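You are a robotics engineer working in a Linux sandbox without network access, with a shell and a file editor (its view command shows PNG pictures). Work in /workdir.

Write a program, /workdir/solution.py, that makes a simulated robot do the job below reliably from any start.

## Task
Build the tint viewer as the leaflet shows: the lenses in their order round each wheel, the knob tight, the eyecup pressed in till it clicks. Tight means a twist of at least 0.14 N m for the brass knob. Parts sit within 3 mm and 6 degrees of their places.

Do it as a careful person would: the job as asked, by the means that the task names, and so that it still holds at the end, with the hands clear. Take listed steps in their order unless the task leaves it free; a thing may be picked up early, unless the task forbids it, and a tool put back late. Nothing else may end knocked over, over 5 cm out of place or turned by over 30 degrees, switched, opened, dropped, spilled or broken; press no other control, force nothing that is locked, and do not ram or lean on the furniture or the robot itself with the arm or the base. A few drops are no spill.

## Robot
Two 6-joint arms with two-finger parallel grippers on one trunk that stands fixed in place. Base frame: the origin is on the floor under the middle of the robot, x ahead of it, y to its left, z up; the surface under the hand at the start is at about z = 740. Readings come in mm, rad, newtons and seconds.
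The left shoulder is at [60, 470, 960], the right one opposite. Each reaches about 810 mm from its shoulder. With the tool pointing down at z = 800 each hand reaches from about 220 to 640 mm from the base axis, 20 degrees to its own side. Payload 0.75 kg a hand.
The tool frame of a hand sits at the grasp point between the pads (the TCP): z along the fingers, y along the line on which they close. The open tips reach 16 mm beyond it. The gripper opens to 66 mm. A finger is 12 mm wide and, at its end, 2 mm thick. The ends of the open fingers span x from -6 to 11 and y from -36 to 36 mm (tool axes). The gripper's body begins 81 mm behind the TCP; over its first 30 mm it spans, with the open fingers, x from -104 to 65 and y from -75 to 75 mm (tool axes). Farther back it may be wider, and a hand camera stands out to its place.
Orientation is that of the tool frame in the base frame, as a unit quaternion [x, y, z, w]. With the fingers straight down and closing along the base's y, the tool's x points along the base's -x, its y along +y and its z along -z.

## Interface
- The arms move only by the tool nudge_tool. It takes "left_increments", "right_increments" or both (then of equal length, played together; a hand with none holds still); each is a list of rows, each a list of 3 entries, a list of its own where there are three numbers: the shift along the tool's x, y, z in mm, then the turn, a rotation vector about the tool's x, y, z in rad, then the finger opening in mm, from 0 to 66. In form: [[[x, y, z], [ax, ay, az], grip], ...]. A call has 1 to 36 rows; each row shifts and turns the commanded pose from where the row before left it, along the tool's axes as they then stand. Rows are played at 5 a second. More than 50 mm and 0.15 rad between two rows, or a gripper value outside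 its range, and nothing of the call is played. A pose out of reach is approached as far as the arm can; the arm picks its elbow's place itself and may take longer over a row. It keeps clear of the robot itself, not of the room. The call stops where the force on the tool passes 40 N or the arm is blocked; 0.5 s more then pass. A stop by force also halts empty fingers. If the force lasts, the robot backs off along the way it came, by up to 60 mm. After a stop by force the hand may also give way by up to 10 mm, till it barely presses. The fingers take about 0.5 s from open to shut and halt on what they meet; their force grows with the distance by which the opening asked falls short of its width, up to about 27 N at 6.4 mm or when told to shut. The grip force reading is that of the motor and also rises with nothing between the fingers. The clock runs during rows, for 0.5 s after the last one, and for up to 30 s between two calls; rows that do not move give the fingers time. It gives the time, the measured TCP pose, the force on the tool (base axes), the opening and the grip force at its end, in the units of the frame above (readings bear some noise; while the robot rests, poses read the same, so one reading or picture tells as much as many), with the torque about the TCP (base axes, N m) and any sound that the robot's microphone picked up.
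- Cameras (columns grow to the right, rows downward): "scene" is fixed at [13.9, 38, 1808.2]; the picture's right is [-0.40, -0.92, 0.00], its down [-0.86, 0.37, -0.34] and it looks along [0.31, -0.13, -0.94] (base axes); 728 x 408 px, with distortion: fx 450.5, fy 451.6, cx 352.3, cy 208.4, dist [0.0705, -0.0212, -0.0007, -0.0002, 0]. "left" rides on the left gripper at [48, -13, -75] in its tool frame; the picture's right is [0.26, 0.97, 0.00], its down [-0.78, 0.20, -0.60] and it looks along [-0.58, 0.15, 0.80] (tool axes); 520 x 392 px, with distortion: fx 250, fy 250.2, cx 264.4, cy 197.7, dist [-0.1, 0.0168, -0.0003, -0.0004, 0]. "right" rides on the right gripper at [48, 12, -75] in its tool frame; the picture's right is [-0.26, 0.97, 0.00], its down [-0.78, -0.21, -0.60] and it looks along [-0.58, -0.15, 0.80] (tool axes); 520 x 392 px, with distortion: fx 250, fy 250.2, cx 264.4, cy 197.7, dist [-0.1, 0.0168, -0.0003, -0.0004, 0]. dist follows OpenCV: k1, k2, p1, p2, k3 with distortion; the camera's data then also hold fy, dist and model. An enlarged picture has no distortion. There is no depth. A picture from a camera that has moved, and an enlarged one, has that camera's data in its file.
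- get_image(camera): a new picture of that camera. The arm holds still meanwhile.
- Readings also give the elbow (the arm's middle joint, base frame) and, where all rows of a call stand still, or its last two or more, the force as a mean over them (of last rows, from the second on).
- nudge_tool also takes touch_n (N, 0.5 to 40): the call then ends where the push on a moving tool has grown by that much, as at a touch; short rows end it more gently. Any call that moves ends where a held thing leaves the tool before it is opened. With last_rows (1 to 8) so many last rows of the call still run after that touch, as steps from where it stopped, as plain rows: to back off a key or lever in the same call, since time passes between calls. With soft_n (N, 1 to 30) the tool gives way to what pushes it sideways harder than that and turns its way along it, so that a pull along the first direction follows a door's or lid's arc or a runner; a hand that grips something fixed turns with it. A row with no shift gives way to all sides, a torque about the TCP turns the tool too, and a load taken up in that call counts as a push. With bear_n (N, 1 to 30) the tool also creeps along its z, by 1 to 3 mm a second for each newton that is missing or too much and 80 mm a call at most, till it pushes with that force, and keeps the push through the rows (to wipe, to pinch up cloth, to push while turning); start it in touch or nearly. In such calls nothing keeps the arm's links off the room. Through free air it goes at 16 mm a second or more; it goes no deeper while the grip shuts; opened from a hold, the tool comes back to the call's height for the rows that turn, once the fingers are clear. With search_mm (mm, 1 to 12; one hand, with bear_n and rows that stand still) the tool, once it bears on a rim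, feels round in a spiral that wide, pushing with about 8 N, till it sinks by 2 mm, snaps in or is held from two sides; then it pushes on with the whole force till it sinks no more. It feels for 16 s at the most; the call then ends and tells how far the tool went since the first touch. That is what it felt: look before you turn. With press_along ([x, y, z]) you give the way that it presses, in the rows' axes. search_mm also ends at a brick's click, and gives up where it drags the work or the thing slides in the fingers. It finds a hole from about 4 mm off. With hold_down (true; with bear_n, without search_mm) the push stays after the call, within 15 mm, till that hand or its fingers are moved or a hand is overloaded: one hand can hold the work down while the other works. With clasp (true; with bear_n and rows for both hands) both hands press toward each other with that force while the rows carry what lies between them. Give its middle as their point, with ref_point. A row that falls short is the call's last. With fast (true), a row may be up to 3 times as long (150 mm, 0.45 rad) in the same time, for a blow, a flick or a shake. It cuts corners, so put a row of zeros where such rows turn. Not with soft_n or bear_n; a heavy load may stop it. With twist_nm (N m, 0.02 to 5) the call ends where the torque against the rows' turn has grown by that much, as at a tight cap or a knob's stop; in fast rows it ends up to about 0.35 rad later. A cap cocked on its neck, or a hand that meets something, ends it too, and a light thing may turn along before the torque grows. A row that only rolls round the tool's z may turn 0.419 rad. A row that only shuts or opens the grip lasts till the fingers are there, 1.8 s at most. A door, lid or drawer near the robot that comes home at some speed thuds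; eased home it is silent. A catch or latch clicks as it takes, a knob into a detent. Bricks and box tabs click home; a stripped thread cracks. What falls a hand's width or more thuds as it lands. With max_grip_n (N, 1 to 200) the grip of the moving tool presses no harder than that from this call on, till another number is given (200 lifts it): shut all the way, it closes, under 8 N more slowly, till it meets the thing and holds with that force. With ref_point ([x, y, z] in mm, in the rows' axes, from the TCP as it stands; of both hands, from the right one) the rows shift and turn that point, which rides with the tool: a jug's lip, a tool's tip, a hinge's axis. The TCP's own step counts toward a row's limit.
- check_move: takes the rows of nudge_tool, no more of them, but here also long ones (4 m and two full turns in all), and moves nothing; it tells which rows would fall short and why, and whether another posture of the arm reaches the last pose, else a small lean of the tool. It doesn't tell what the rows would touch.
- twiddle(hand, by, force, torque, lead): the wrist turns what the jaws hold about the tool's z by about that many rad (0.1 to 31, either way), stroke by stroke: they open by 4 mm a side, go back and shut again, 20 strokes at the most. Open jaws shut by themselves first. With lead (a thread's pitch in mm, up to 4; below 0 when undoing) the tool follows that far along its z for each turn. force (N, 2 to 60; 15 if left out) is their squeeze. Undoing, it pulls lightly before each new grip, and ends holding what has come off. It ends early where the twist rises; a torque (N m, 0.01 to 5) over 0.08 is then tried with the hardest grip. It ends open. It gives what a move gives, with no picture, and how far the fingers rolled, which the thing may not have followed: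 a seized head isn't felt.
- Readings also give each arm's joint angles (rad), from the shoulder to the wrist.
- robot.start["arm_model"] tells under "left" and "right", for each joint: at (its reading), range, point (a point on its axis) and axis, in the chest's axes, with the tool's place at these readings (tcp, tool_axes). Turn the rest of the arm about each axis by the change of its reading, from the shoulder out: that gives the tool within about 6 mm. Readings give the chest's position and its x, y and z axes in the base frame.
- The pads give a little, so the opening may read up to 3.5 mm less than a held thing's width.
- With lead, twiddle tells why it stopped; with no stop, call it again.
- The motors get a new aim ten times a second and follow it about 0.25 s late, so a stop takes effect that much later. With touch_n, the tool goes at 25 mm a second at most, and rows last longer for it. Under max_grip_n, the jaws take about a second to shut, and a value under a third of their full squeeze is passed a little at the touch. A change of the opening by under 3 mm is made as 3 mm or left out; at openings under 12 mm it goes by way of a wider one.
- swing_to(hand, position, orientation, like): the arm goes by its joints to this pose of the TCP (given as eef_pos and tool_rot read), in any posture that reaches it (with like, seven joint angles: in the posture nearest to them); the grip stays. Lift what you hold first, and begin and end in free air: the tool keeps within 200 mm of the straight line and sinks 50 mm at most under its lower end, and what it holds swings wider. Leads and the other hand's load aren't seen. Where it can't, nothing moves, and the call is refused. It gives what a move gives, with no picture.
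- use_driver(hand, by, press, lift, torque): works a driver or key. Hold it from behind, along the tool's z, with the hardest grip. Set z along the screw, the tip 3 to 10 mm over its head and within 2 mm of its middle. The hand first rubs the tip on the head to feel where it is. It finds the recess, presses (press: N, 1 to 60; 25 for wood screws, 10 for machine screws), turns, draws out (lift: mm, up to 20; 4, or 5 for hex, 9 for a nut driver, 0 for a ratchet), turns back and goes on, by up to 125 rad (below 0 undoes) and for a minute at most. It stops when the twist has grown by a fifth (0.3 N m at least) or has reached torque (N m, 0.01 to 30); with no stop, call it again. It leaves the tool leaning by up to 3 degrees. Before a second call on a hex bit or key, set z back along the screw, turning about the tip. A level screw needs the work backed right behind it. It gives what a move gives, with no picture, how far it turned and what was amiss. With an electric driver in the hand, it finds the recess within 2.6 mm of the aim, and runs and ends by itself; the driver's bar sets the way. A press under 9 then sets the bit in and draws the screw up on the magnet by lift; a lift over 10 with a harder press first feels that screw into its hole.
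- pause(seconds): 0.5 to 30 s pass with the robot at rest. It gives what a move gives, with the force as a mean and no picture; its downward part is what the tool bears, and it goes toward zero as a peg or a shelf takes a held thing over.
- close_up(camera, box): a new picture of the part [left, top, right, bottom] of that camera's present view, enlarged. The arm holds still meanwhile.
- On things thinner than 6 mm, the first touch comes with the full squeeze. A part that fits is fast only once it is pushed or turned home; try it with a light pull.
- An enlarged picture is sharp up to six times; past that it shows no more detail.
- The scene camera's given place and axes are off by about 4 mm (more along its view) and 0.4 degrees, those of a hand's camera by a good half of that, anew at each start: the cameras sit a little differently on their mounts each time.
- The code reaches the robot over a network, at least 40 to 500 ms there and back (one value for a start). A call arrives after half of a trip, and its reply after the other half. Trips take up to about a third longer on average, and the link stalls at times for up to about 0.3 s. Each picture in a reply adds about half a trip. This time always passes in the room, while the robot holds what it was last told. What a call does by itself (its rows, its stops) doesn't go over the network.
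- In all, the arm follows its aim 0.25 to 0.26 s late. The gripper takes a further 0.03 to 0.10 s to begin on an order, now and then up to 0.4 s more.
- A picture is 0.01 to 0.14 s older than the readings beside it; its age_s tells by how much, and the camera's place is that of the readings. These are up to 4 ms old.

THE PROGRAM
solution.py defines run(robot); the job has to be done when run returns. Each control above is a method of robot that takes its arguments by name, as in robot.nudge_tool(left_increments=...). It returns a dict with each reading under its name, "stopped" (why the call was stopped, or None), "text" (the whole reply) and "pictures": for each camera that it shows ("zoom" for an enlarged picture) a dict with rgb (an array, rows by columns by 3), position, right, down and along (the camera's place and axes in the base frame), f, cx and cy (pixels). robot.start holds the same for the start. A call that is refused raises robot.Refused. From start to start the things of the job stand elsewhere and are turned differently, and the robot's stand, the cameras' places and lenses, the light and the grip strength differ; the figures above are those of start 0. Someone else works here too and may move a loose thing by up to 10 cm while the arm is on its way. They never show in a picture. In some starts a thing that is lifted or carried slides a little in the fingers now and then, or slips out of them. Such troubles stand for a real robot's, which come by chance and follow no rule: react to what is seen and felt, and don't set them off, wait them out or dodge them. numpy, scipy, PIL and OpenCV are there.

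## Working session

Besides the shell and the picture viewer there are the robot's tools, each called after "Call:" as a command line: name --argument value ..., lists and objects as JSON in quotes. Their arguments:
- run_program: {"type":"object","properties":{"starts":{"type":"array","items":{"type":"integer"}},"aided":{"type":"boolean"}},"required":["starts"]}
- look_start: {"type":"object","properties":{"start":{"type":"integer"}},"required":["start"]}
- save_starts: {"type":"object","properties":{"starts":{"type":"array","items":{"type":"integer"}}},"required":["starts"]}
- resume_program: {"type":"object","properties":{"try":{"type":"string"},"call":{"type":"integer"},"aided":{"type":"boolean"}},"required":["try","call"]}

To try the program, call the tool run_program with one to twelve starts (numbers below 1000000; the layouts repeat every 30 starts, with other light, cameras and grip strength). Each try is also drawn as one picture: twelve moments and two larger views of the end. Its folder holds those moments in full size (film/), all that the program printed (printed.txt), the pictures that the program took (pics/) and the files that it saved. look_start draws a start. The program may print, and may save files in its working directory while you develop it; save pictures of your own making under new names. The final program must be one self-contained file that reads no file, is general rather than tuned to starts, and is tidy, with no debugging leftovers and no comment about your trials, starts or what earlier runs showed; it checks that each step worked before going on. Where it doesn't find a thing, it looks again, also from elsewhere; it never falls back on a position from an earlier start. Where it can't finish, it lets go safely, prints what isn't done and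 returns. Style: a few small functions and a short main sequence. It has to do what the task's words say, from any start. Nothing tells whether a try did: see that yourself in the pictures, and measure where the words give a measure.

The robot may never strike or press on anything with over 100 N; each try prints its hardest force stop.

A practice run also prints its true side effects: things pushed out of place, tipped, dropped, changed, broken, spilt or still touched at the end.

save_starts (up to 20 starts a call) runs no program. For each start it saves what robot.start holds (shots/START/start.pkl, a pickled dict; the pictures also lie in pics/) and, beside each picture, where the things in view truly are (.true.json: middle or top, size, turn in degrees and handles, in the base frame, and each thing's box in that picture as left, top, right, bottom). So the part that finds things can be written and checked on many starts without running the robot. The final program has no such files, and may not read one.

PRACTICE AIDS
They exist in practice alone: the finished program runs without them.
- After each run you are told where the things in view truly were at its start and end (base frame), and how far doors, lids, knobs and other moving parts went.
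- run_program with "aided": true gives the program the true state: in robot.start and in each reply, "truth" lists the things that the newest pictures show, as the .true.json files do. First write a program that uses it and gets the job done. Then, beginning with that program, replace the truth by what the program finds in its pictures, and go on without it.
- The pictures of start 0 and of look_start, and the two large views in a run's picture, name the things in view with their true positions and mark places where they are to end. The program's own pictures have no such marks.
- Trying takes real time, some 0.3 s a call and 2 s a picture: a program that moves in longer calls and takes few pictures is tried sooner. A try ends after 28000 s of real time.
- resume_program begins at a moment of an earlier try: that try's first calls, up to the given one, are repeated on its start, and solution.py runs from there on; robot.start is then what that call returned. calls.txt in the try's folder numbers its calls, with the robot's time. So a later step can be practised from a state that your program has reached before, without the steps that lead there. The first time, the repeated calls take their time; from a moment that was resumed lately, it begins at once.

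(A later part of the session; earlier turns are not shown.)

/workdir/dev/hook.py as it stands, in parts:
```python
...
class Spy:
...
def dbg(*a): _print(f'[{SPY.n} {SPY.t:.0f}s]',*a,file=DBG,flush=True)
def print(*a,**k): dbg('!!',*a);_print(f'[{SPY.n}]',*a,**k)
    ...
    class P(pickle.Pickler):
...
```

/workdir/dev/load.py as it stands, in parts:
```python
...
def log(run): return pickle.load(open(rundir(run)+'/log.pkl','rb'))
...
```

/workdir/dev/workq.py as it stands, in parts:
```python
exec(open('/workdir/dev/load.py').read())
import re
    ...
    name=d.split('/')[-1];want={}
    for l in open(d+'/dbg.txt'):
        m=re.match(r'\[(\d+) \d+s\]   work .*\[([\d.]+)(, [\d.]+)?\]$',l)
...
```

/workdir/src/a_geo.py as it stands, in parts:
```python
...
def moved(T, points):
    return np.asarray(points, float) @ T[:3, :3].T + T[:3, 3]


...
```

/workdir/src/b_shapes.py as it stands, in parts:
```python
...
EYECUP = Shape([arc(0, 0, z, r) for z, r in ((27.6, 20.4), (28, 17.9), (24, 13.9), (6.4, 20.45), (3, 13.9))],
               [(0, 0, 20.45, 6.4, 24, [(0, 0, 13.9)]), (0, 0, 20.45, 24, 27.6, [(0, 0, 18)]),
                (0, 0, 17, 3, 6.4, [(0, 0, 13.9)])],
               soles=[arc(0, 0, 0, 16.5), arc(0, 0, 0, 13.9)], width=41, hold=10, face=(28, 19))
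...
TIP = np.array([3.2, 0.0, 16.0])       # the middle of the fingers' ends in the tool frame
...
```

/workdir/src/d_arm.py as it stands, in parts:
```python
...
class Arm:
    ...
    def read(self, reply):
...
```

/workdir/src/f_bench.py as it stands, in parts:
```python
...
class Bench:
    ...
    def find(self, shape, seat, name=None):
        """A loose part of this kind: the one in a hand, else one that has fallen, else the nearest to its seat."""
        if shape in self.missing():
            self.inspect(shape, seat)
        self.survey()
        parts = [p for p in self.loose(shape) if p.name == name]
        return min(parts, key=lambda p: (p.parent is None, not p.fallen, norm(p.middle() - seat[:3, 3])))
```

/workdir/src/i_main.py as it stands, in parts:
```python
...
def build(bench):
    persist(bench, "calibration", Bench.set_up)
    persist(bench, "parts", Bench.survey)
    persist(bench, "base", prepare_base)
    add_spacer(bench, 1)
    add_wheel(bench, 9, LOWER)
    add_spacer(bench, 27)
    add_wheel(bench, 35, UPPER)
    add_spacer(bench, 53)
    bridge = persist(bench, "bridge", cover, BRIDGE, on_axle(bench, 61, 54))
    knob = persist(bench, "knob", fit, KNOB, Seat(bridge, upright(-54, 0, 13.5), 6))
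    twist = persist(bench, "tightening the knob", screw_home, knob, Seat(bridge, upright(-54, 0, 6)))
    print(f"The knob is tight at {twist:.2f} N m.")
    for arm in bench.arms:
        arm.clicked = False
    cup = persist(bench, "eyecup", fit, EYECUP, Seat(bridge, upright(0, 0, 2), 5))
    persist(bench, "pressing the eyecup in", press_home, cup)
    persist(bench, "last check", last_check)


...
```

View /workdir/v/a.png

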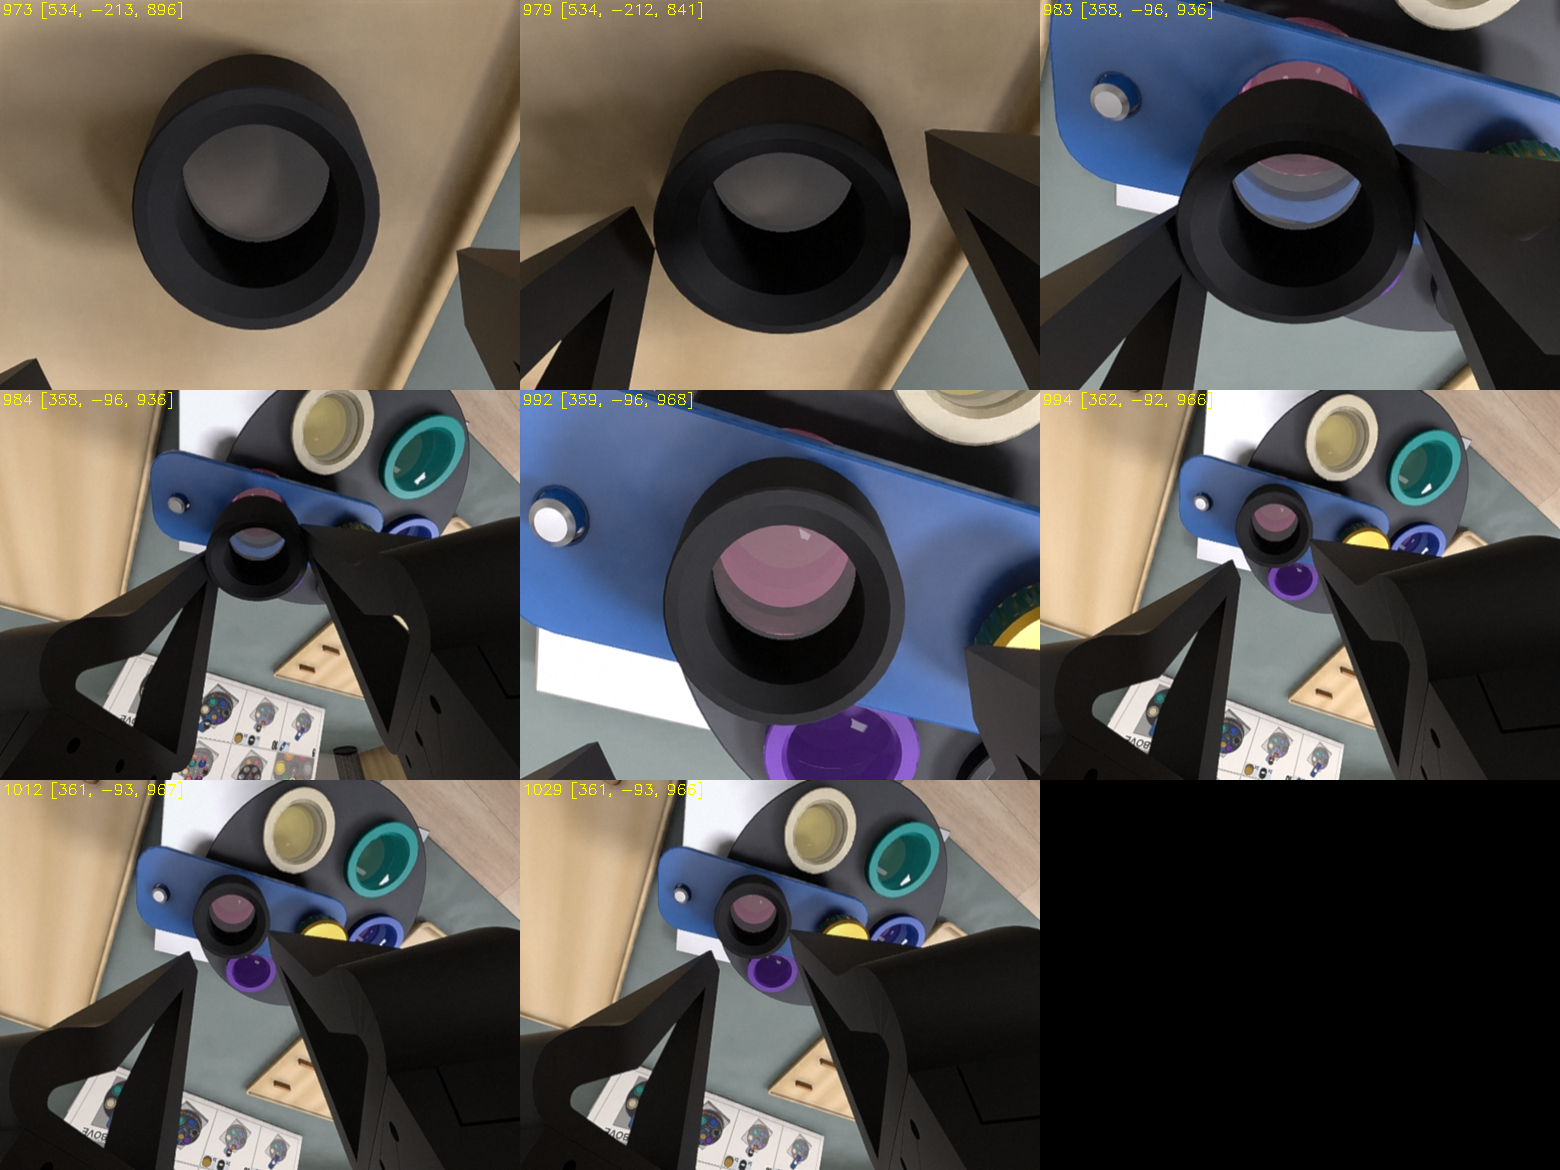

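```bash
cd /workdir && cat > /tmp/t4.py <<'E'
exec(open('/workdir/dev/load.py').read())
L=log('050_start86')
for e in L:
    if e['kind']=='call' and (e['r'].get('heard') or 'heard' in e['r'].get('text','')): print(e['n'],e['name'],e['r'].get('heard'))
for e in L:
    if e['kind']=='play' and 985<=e['n']<=1003: print(e['n'],e['force'],moved(e['pose'],TIP))
print([e['r'] for e in L if e['kind']=='call' and e['n']==992])
import re
for d in sorted(glob.glob('runs/050_start*')+glob.glob('runs/04[349]_start*')):
    t=open(d+'/dbg.txt').read();i=t.find('pressing the eyecup in')
    if i<0: continue
    s=re.findall(r'sight EYECUP \[(.*?)\]',t[:i])[-1].split()[2];lo=re.findall(r'lower .* -2>([-\d.]+)',t[:i])[-1]
    n0=int(re.findall(r'\[(\d+) \d+s\] == checkpoint',t[:i+5])[-1]);L=log(d.split('/')[-1])
    c=[e['n'] for e in L if e['kind']=='call' and e['n']>n0-25 and e['r'].get('heard')];P={e['n']:e for e in L if e['kind']=='play'}
    pl=max(P[k]['force'][2] for k in range(n0-9,n0) if k in P)
    ps=re.findall(r'push (\d+) \[(.*?)\]',t[i:]);
    print(d[-7:],'dz',s,'left',lo,'placeF',round(pl),'click at',[(k-n0,round(P[k-1]['force'][2]) if k-1 in P else None,round(P[k]['force'][2])) for k in c],'sank',ps[-2][1].split()[2] if ps else None)
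E
python3 /tmp/t4.py
```

```text
985 [-2.5 -2.2  1.1] [401.41 -73.47 836.8 ]
986 [ 0.4 -0.3  0.8] [402.6  -72.13 832.38]
987 [-0.2 -1.3 11. ] [402.78 -72.38 831.15]
988 [0.1 1.3 5.4] [402.77 -72.51 831.23]
989 [ 0.6 -0.3 -0.5] [403.01 -72.71 831.23]
990 [ 1.1  1.1 -1.7] [403.68 -72.33 846.94]
991 [ 0.8  1.6 -2. ] [402.96 -72.8  880.6 ]
993 [-2.7 -3.4  0.6] [402.37 -72.95 876.64]
995 [0.8 0.1 0.9] [401.01 -74.27 863.69]
996 [-0.4  0.1  1.2] [401.02 -74.4  852.25]
997 [0.5 1.4 2.8] [400.93 -74.68 845.25]
998 [ 0.5  3.  12.5] [400.85 -74.73 845.13]
999 [ 2.7  3.1 18. ] [400.88 -74.69 845.12]
1000 [ 1.3  1.2 21.6] [400.63 -74.74 844.98]
1001 [ 2.9  3.4 24.1] [400.57 -74.76 844.97]
1002 [ 2.8  4.  29.5] [400.57 -74.85 844.88]
1003 [ 4.1  6.7 38.6] [400.6  -74.86 844.77]
[{'stopped': None, 'text': '2.97 times; it has an f, cx and cy of its own', '2.97 times; it has an f, cx and cy of its own': ''}]
tart150 dz -0.3 left -0.6 placeF 4 click at [(11, 19, 20)] sank -1.1
tart152 dz 1.8 left 2.6 placeF 6 click at [(9, 17, 24)] sank -1.4
tart153 dz 0.5 left -0.0 placeF 2 click at [(8, 18, 23)] sank -1.5
tart155 dz -0. left 2.3 placeF 4 click at [(8, 9, 18)] sank -1.5
tart157 dz 0.3 left -0.1 placeF 4 click at [(8, 17, 19)] sank -1.2
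tart159 dz -0.1 left -0.7 placeF 2 click at [(9, 18, 24)] sank -1.7
tart161 dz 0.1 left -0.5 placeF 2 click at [(9, 17, 20)] sank -1.1
tart163 dz -0.5 left -0.4 placeF 3 click at [(8, 11, 17)] sank -1.7
tart164 dz 0.3 left -0.2 placeF 4 click at [(7, 12, 16)] sank -1.5
tart166 dz 0. left 1.7 placeF 6 click at [(8, 14, 16)] sank -1.1
tart168 dz -0. left -0.5 placeF 6 click at [(7, 14, 17)] sank -1.3
tart169 dz 0.2 left 3.4 placeF 13 click at [(8, 17, 23)] sank -1.6
tart180 dz -0.6 left -0.4 placeF 3 click at [(8, 17, 19)] sank -1.2
tart181 dz 0.2 left -0.2 placeF 6 click at [(7, 10, 16)] sank -1.8
tart184 dz 0.1 left 0.0 placeF 2 click at [(8, 16, 21)] sank -1.6
tart186 dz -0.3 left -0.0 placeF 2 click at [(9, 15, 16)] sank -1.6
tart188 dz 1. left 0.0 placeF 4 click at [(8, 17, 25)] sank -1.7
tart190 dz 1.7 left 1.9 placeF 10 click at [(7, 14, 17)] sank -1.8
tart192 dz 1.2 left 0.5 placeF 8 click at [(8, 20, 19)] sank -1.3
tart194 dz 0.5 left 0.3 placeF 7 click at [(8, 18, 24)] sank -1.6
tart195 dz -0.2 left -0.7 placeF 4 click at [(10, 11, 17)] sank -1.6
tart197 dz -0.4 left -0.5 placeF 3 click at [(7, 10, 16)] sank -1.3
tart198 dz -0.3 left -0.9 placeF 6 click at [(8, 17, 21)] sank -1.3
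tart199 dz -0.2 left -0.2 placeF 2 click at [(7, 14, 18)] sank -1.6
start50 dz 1.6 left 2.4 placeF 8 click at [(8, 10, 15)] sank -3.6
start51 dz 0. left -0.4 placeF 2 click at [(9, 18, 22)] sank -1.6
start52 dz 0.4 left 2.1 placeF 7 click at [(7, 11, 16)] sank -1.5
start53 dz 0.4 left 4.1 placeF 13 click at [(9, 18, 24)] sank -1.6
start54 dz -0.3 left -0.4 placeF 4 click at [(8, 17, 22)] sank -1.3
start55 dz -0.4 left -0.2 placeF 3 click at [(8, 18, 21)] sank -1.1
start56 dz -0.2 left -0.5 placeF 5 click at [(7, 13, 16)] sank -1.4
start57 dz 0.6 left -0.2 placeF 4 click at [(7, 14, 16)] sank -1.5
start59 dz 0.2 left -0.2 placeF 2 click at [(8, 18, 23)] sank -2.
start20 dz 0.3 left -0.0 placeF 4 click at [(8, 10, 15)] sank -1.8
start58 dz 0. left -0.9 placeF 6 click at [(7, 11, 20)] sank -1.
start80 dz 0.2 left -0.0 placeF 4 click at [(8, 16, 21)] sank -2.
start81 dz 0.1 left 2.1 placeF 6 click at [(9, 17, 21)] sank -1.4
start82 dz 0.2 left 3.2 placeF 9 click at [(8, 16, 20)] sank -2.
start86 dz -1.4 left 1.7 placeF 11 click at [] sank -0.7
start87 dz 0.6 left -0.1 placeF 4 click at [(9, 16, 20)] sank -1.9
start88 dz -0.3 left -0.6 placeF 1 click at [(7, 12, 17)] sank -1.3
start89 dz 0. left -0.5 placeF 0 click at [(8, 17, 19)] sank -1.8
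```

View /workdir/runs/050_start86/film.png

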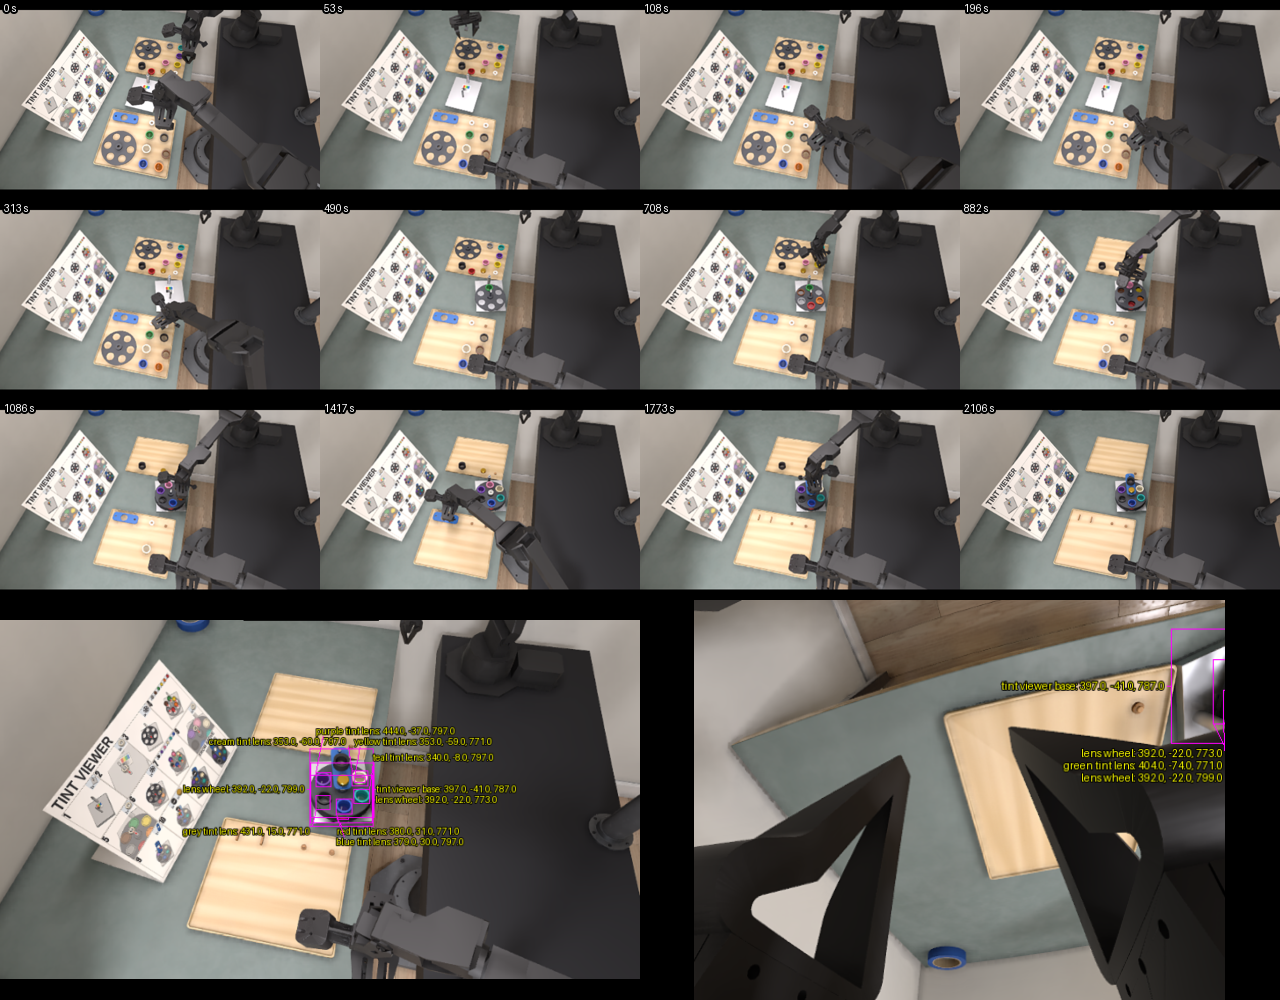

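```bash
cd /workdir && ls && wc -l src/*.py && ls runs | tail -30
```

```text
dev
pics
runs
shots
solution.py
src
start0
v
   69 src/a_geo.py
  172 src/b_shapes.py
  213 src/c_view.py
  242 src/d_arm.py
  121 src/e_calib.py
  398 src/f_bench.py
  156 src/g_plan.py
  309 src/h_handle.py
  156 src/i_main.py
 1836 total
047_start23
047_start24
047_start25
047_start26
047_start27
047_start28
047_start29
048_start23
049_start50
049_start51
049_start52
049_start53
049_start54
049_start55
049_start56
049_start57
049_start58
049_start59
050_start20
050_start58
050_start80
050_start81
050_start82
050_start83
050_start84
050_start85
050_start86
050_start87
050_start88
050_start89
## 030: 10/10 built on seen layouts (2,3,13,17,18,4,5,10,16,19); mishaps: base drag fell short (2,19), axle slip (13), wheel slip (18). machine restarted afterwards
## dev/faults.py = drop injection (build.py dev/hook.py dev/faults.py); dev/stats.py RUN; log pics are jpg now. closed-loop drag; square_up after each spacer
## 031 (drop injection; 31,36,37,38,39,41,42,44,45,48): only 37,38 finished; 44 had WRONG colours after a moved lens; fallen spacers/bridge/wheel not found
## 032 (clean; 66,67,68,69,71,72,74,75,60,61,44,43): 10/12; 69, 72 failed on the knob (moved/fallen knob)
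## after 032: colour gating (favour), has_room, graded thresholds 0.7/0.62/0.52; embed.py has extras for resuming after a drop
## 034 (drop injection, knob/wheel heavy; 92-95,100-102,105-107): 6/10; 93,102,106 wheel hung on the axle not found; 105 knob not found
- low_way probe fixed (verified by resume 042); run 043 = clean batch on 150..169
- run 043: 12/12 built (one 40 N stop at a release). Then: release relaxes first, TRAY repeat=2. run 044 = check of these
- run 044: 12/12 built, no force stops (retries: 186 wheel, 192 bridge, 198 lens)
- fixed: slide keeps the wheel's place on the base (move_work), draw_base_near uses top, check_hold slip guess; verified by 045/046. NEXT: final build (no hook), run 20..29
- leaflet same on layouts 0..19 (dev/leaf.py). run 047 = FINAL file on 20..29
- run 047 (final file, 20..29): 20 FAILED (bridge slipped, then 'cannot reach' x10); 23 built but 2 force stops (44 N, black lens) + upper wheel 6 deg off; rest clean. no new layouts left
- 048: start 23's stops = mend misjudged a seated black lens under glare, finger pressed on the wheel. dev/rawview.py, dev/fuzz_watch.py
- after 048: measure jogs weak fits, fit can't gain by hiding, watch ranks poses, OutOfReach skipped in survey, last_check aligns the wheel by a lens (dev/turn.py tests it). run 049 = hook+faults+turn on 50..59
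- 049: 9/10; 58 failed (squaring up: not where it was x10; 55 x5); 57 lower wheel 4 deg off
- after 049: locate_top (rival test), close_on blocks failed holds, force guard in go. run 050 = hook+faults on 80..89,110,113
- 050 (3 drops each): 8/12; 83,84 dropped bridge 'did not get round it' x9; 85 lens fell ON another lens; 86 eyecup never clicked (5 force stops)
```

```bash
cd /workdir && cat src/h_handle.py
```

```text
# ---------------------------------------------------------------- handling

STUD = 80.0                            # the height of the axle's end over the base
TIGHT = 0.14                           # N m


def expect(bench, arm, part):
    """Measures a part where it is thought to be; a loose one that is not there has to be looked for again."""
    if not bench.sight(arm, part):
        if part.parent is None and part is not bench.top:
            bench.forget(part)
        raise Mishap("it is not where it should be")


def close_on(bench, arm, part, hold, back):
    """Shuts the fingers on a part, after a look from nearby and one more from the place itself."""
    bench.blocked.append(part.pose() @ hold)            # until it has worked
    expect(bench, arm, part)
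    T = part.pose() @ hold
    arm.glide(frame(10 * back) @ T)
    arm.glide(T, 6)
    if arm.force @ back < 10:                           # else something is in the way, and must not be pressed on
        arm.settle(T)
    if part is not bench.top:                           # too little of the assembly shows from so near
        expect(bench, arm, part)
    if norm(difference(part.pose() @ hold, arm.pose())[:3]) > 4:
        raise Mishap("the fingers did not get round it")
    arm.grip(0)
    if abs(arm.gap + 1 - part.shape.width) > 3:
        raise Mishap("the fingers did not get hold of it")
    part.put(part.pose(), arm)
    bench.blocked.pop()


def grasp(bench, arm, part, hold):
    arm.opening = min(part.shape.width + 14, 66.0)
    bench.travel(arm, raised(part.pose() @ hold, 55 if part.shape is not BASE else 80))
    close_on(bench, arm, part, hold, np.array([0, 0, 1]))


def withdraw(bench, arm):
    """Up and away: with care as long as the fingers, or what they hold, are among other things."""
    start, part, rise = arm.pose(), bench.held(arm), 16
    if part:
        away, room = difference(part.pose(), bench.base.pose())[:2], WHEEL.radius + part.shape.radius + 4
        if norm(away) < (70 if part.shape is BRIDGE else 14):
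            rise = max(PLATE + STUD + 6 - part.pose()[2, 3], rise)
        elif part.fallen and norm(away) < room and part.middle()[2] < bench.top.pose()[2, 3]:
            start = upright(*away * min(room - norm(away), 12) / norm(away), 1) @ start      # from under the wheels
            arm.glide(start)
    if moved(start, TIP)[2] < CRUISE - 15:
        arm.glide(within_reach(arm, raised(start, rise)))
        if not part:
            arm.go(within_reach(arm, raised(start, 50)))
    if not arm.synced:
        arm.sync()


def check_hold(bench, arm, part):
    """Measures how the part sits in the fingers, where it may have slid or swung; tells whether it shows there."""
    view, fits = arm.look(part.middle(), part.shape.radius + 15), []
    swings = sorted(np.arange(-10, 11) * min(0.12, 4 / part.shape.radius), key=abs)
    for swing, slip in itertools.product(swings, (0, 5)):
        guess = raised(arm.pose(), -slip) @ frame(TIP, (0, swing, 0)) @ frame(-TIP) @ part.local
        T, quality = view.measure(part.shape, guess, 9, others=bench.things(part))
        fits.append((quality - 0.2 * abs(swing), quality, T))
        if fits[-1][0] > 0.68:
            break
    _, quality, T = max(fits, key=lambda fit: fit[0])
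    if quality > 0.55:
        part.put(T, arm)
    return quality > 0.55


def wriggle(arm, T, radius):
    """Circles round a pose, pressing a little."""
    circle = [stepped(T, np.r_[polar(radius, a), -radius, 0, 0, 0.006 * radius * np.sin(2 * a)])
              for a in np.arange(0, 7, 0.9)]
    arm.go(*circle, T, pace=10, learn=0)


def lower(arm, T, depth):
    """Brings the tool down to T from `depth` above it, or until the part is so far on that it slides home alone."""
    height = depth + 3
    arm.glide(raised(T, height))
    arm.settle(raised(T, height), 1)
    while height > -1.5:
        height = max(height - (6 if height > depth - 24 else 12), -1.5)
        arm.go(raised(T, height), pace=10, learn=0.1)
        for radius in (1.5, 2.5, 3.5, None):
            left = arm.pose()[2, 3] - T[2, 3]
            if left < max(height, 0) + 2.7 or depth == 0:
                break
            if left < depth - 17 and radius != 1.5:
                return
            if radius is None:
                raise Mishap("it does not go down")
            wriggle(arm, raised(T, height), radius)


def release(bench, arm, part, parent):
    """Stops pushing, so that the soft arm does not spring forward, and lets go."""
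    arm.go(arm.pose(), pace=10, learn=0)
    arm.grip(min(part.shape.width + 9, 66))
    part.put(part.pose(), parent)
    withdraw(bench, arm)


def adopt(bench, part, seat):
    """Counts a part as fitted if it lies level at its seat's height, and tells so; the base may have slid with it."""
    T, goal = part.pose(), seat.pose()
    miss, turn = difference(T, goal), wrapped(heading(T) - heading(goal), 2 * np.pi / part.shape.repeat)
    if norm(miss[:2]) > 11 or abs(miss[2]) > 3 or tilt(T) > 0.09 or (part.shape is BRIDGE and abs(turn) > 0.2):
        return False
    part.put(goal @ upright(0, 0, 0, turn if part.shape is WHEEL else 0), seat.parent)
    if norm(miss[:2]) > 3:
        bench.base.put(upright(*miss[:2], 0) @ bench.base.pose())
    return True


def put_aside(bench, arm, part):
    """Sets a held part down gently; it has to be looked for again, as it may settle some other way."""
    T = resting_place(bench, arm, part)
    bench.travel(arm, raised(T, 25))
    arm.glide(T, 8)
    release(bench, arm, part, None)
    bench.forget(part)


def hand_over(bench, part):
    """Passes a part that is held from below to the other hand, which takes it from its top."""
    giver, taker = part.parent, bench.other(part.parent)
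    T, hold = meeting(bench, part, giver, taker)
    park(taker)
    giver.go(within_reach(giver, raised(giver.pose(), T[2, 3] - 40 - part.middle()[2])), T @ inv(part.local), pace=30)
    try:
        check_hold(bench, giver, part)
        taker.opening = part.shape.width + 14.0
        T = part.pose() @ hold
        taker.go(T @ frame((0, 0, -120)), T @ frame((0, 0, -55)))
        close_on(bench, taker, part, hold, -T[:3, 2])
    finally:
        free = bench.other(part.parent)
        free.grip(part.shape.width + 12)
        free.glide(free.pose() @ frame((0, 0, -50)))
        free.go(free.pose() @ frame((0, 0, -50)), parking(free))
        part.parent.go(parking(part.parent), pace=30)


def set_right(bench, part):
    """Gets a part that has fallen over, or has swung in the fingers, into a hold from its top."""
    if part.parent is None:
        arm, hold = best_hold(bench, part, grips(part.shape, ANY_LEAN), 55, part.pose())
        grasp(bench, arm, part, hold)
        withdraw(bench, arm)
    if part.local[2, 2] > 0.6 and part.shape.repeat == ROUND:
        return hand_over(bench, part)
    put_aside(bench, part.parent, part)
    raise Mishap("it had to be set down again")


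def approach(bench, arm, part, seat):
    """Brings a held part over its seat and measures both; gives the tool's pose that would seat it."""
    def hover(height=16):
        bench.travel(arm, within_reach(arm, raised(seat.pose() @ inv(part.local), seat.depth + height)))

    planned = part.local
    hover()
    if not check_hold(bench, arm, part):
        hover(60)
        if not check_hold(bench, arm, part):
            put_aside(bench, arm, part)
            raise Mishap("it does not show in the fingers")
    if tilt(inv(planned) @ part.local) > 0.1:
        raise Mishap("it has swung in the fingers")
    hidden = part.shape is WHEEL and not bench.shaken       # a wheel may hide the base, which has just been seen
    if seat.parent and not bench.sight_work(arm) and not hidden:
        expected = seat.pose()
        bench.find_work(bench.other(arm))
        if norm(difference(seat.pose(), expected)[:2]) > 15:
            raise Mishap("the base has been moved")
        hover()
        bench.sight_work(arm)
    return seat.pose() @ inv(part.local)


def deliver(bench, part, seat):
    """Takes a part to its seat, by way of stopovers if no single grip does for both ends."""
    for _ in range(6):
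        if part.parent is None and adopt(bench, part, seat):
            return part
        plan = route(bench, part, seat)
        if plan is None:
            set_right(bench, part)
            continue
        arm, hold, stop = plan
        if part.parent is None:
            grasp(bench, arm, part, hold)
            withdraw(bench, arm)
        lower(arm, approach(bench, arm, part, stop), stop.depth)
        release(bench, arm, part, None)
        part.put(stop.pose())
        expect(bench, arm, part)
    raise Mishap("it does not get into its seat")


def hover_over_work(bench, part, holds, opening):
    """Brings the best suited hand over a part of the assembly; gives its arm and its hold."""
    arm, hold = best_hold(bench, part, holds, 30, part.pose())
    arm.opening = opening
    bench.travel(arm, raised(part.pose() @ hold, 30))
    if not bench.sight_work(arm):
        bench.find_work(arm)
        raise Mishap("the base has moved")
    return arm, hold


def tighten(arm, friction):
    """Turns on in small steps with the hardest grip, until well over the twist asked for; gives the most it felt."""
    arm.grip(0)
    twists, most = [0.0] * 2, 0.0
    while len(twists) < 12 and most < TIGHT + 0.07:
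        arm.roll(arm.rolled() + 0.05)
        twists.append(arm.twist)
        most = max(most, np.mean(twists[-3:]) - friction)
    return most


def screw_home(bench, knob, seat):
    """Runs the knob down its thread stroke by stroke and tightens it; gives the twist that it then bore."""
    arm, hold = hover_over_work(bench, knob, (turns(KNOB) @ hand_pose((-TIP[0], 0, KNOB.hold), 0))[None], 42.0)
    idling = [0.04]                               # the twist that the wrist reads while the knob runs freely
    for _ in range(12):
        arm.roll(-2.6)
        if not bench.sight(arm, knob):
            raise Mishap("it does not show on the axle")
        T = upright(*knob.pose()[:3, 3], heading(arm.pose() @ inv(hold))) @ hold
        arm.glide(T)
        arm.settle(T, 2)
        arm.grip(0, 18)
        twist = tighten(arm, np.clip(np.median(idling), 0, 0.08)) if arm.roll(2.5, 0.25, twist_nm=0.08) else 0.0
        idling.append(arm.twist)
        arm.grip(42)
        if twist > TIGHT + 0.02:
            withdraw(bench, arm)
            knob.put(seat.pose())
            expect(bench, arm, knob)
            if adopt(bench, knob, seat):
                return twist
            raise Mishap("it is tight before it is down")
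    raise Mishap("it does not get tight")


def press_home(bench, cup):
    """Presses on the eyecup's rim with the fingers' ends, harder and harder until it clicks."""
    if any(arm.clicked for arm in bench.arms):
        return
    holds = [turns(EYECUP) @ hand_pose((min(40 * lean, 4), 0, 28 + 5 * lean), 0, lean) for lean in LEANS[:5]]
    arm, hold = hover_over_work(bench, cup, np.array(holds), 33.0)
    T = cup.pose() @ hold
    arm.glide(raised(T, 5))
    arm.settle(raised(T, 5))
    arm.go(raised(T, -2), pace=10, learn=0)
    q = arm.q
    for force in (6, 11, 16, 20, 24, 27, 30, 33, 36):
        clicked = arm.clicked
        arm.push(q, force)
        if clicked or arm.force[2] > 35:
            break
    arm.push(arm.q, 0)
    withdraw(bench, arm)
    if not arm.clicked:
        raise Mishap("it does not click")


def slide(bench, part, goal):
    """Moves the assembly's top part to the goal without lifting it, holding it by this part of it."""
    parent, riding, holds = part.parent, inv(bench.top.pose()) @ part.pose(), grips(part.shape)
    step = inv(part.pose()) @ goal @ riding
    if norm(step[:2, 3]) > 1:                     # the jaws push it squarely, so that it cannot slide out of them
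        holds = holds[:, abs(holds[0, :, :2, 1] @ step[:2, 3]) > 0.8 * norm(step[:2, 3])]
    arm, hold = best_hold(bench, part, holds, 80 if part is bench.base else 55, part.pose(), goal @ riding)
    grasp(bench, arm, part, hold)
    bias, hold = arm.bias.copy(), inv(part.local)
    part.put(part.pose(), parent)
    try:
        arm.glide(part.pose() @ step @ hold, 12, learn=0.55)
        arm.settle(part.pose() @ step @ hold, within=6, learn=0.55)
    finally:
        arm.bias = bias
        bench.move_work(arm.pose() @ inv(riding @ hold))
        release(bench, arm, part, parent)


def recover(bench):
    """After a mishap: notes what has left the fingers, and takes the hands up."""
    bench.shaken = True
    for arm in bench.arms:
        arm.read(arm.robot.pause(seconds=0.5))
        part = bench.held(arm)
        if part is not None and abs(arm.gap + 1 - part.shape.width) > 4:
            bench.forget(part)
            bench.dropped = True
        if bench.held(arm) is None and arm.opening == 0:
            arm.grip(min(arm.gap + 10, 66))
        arm.bias[:], arm.synced = 0, False
        withdraw(bench, arm)
```

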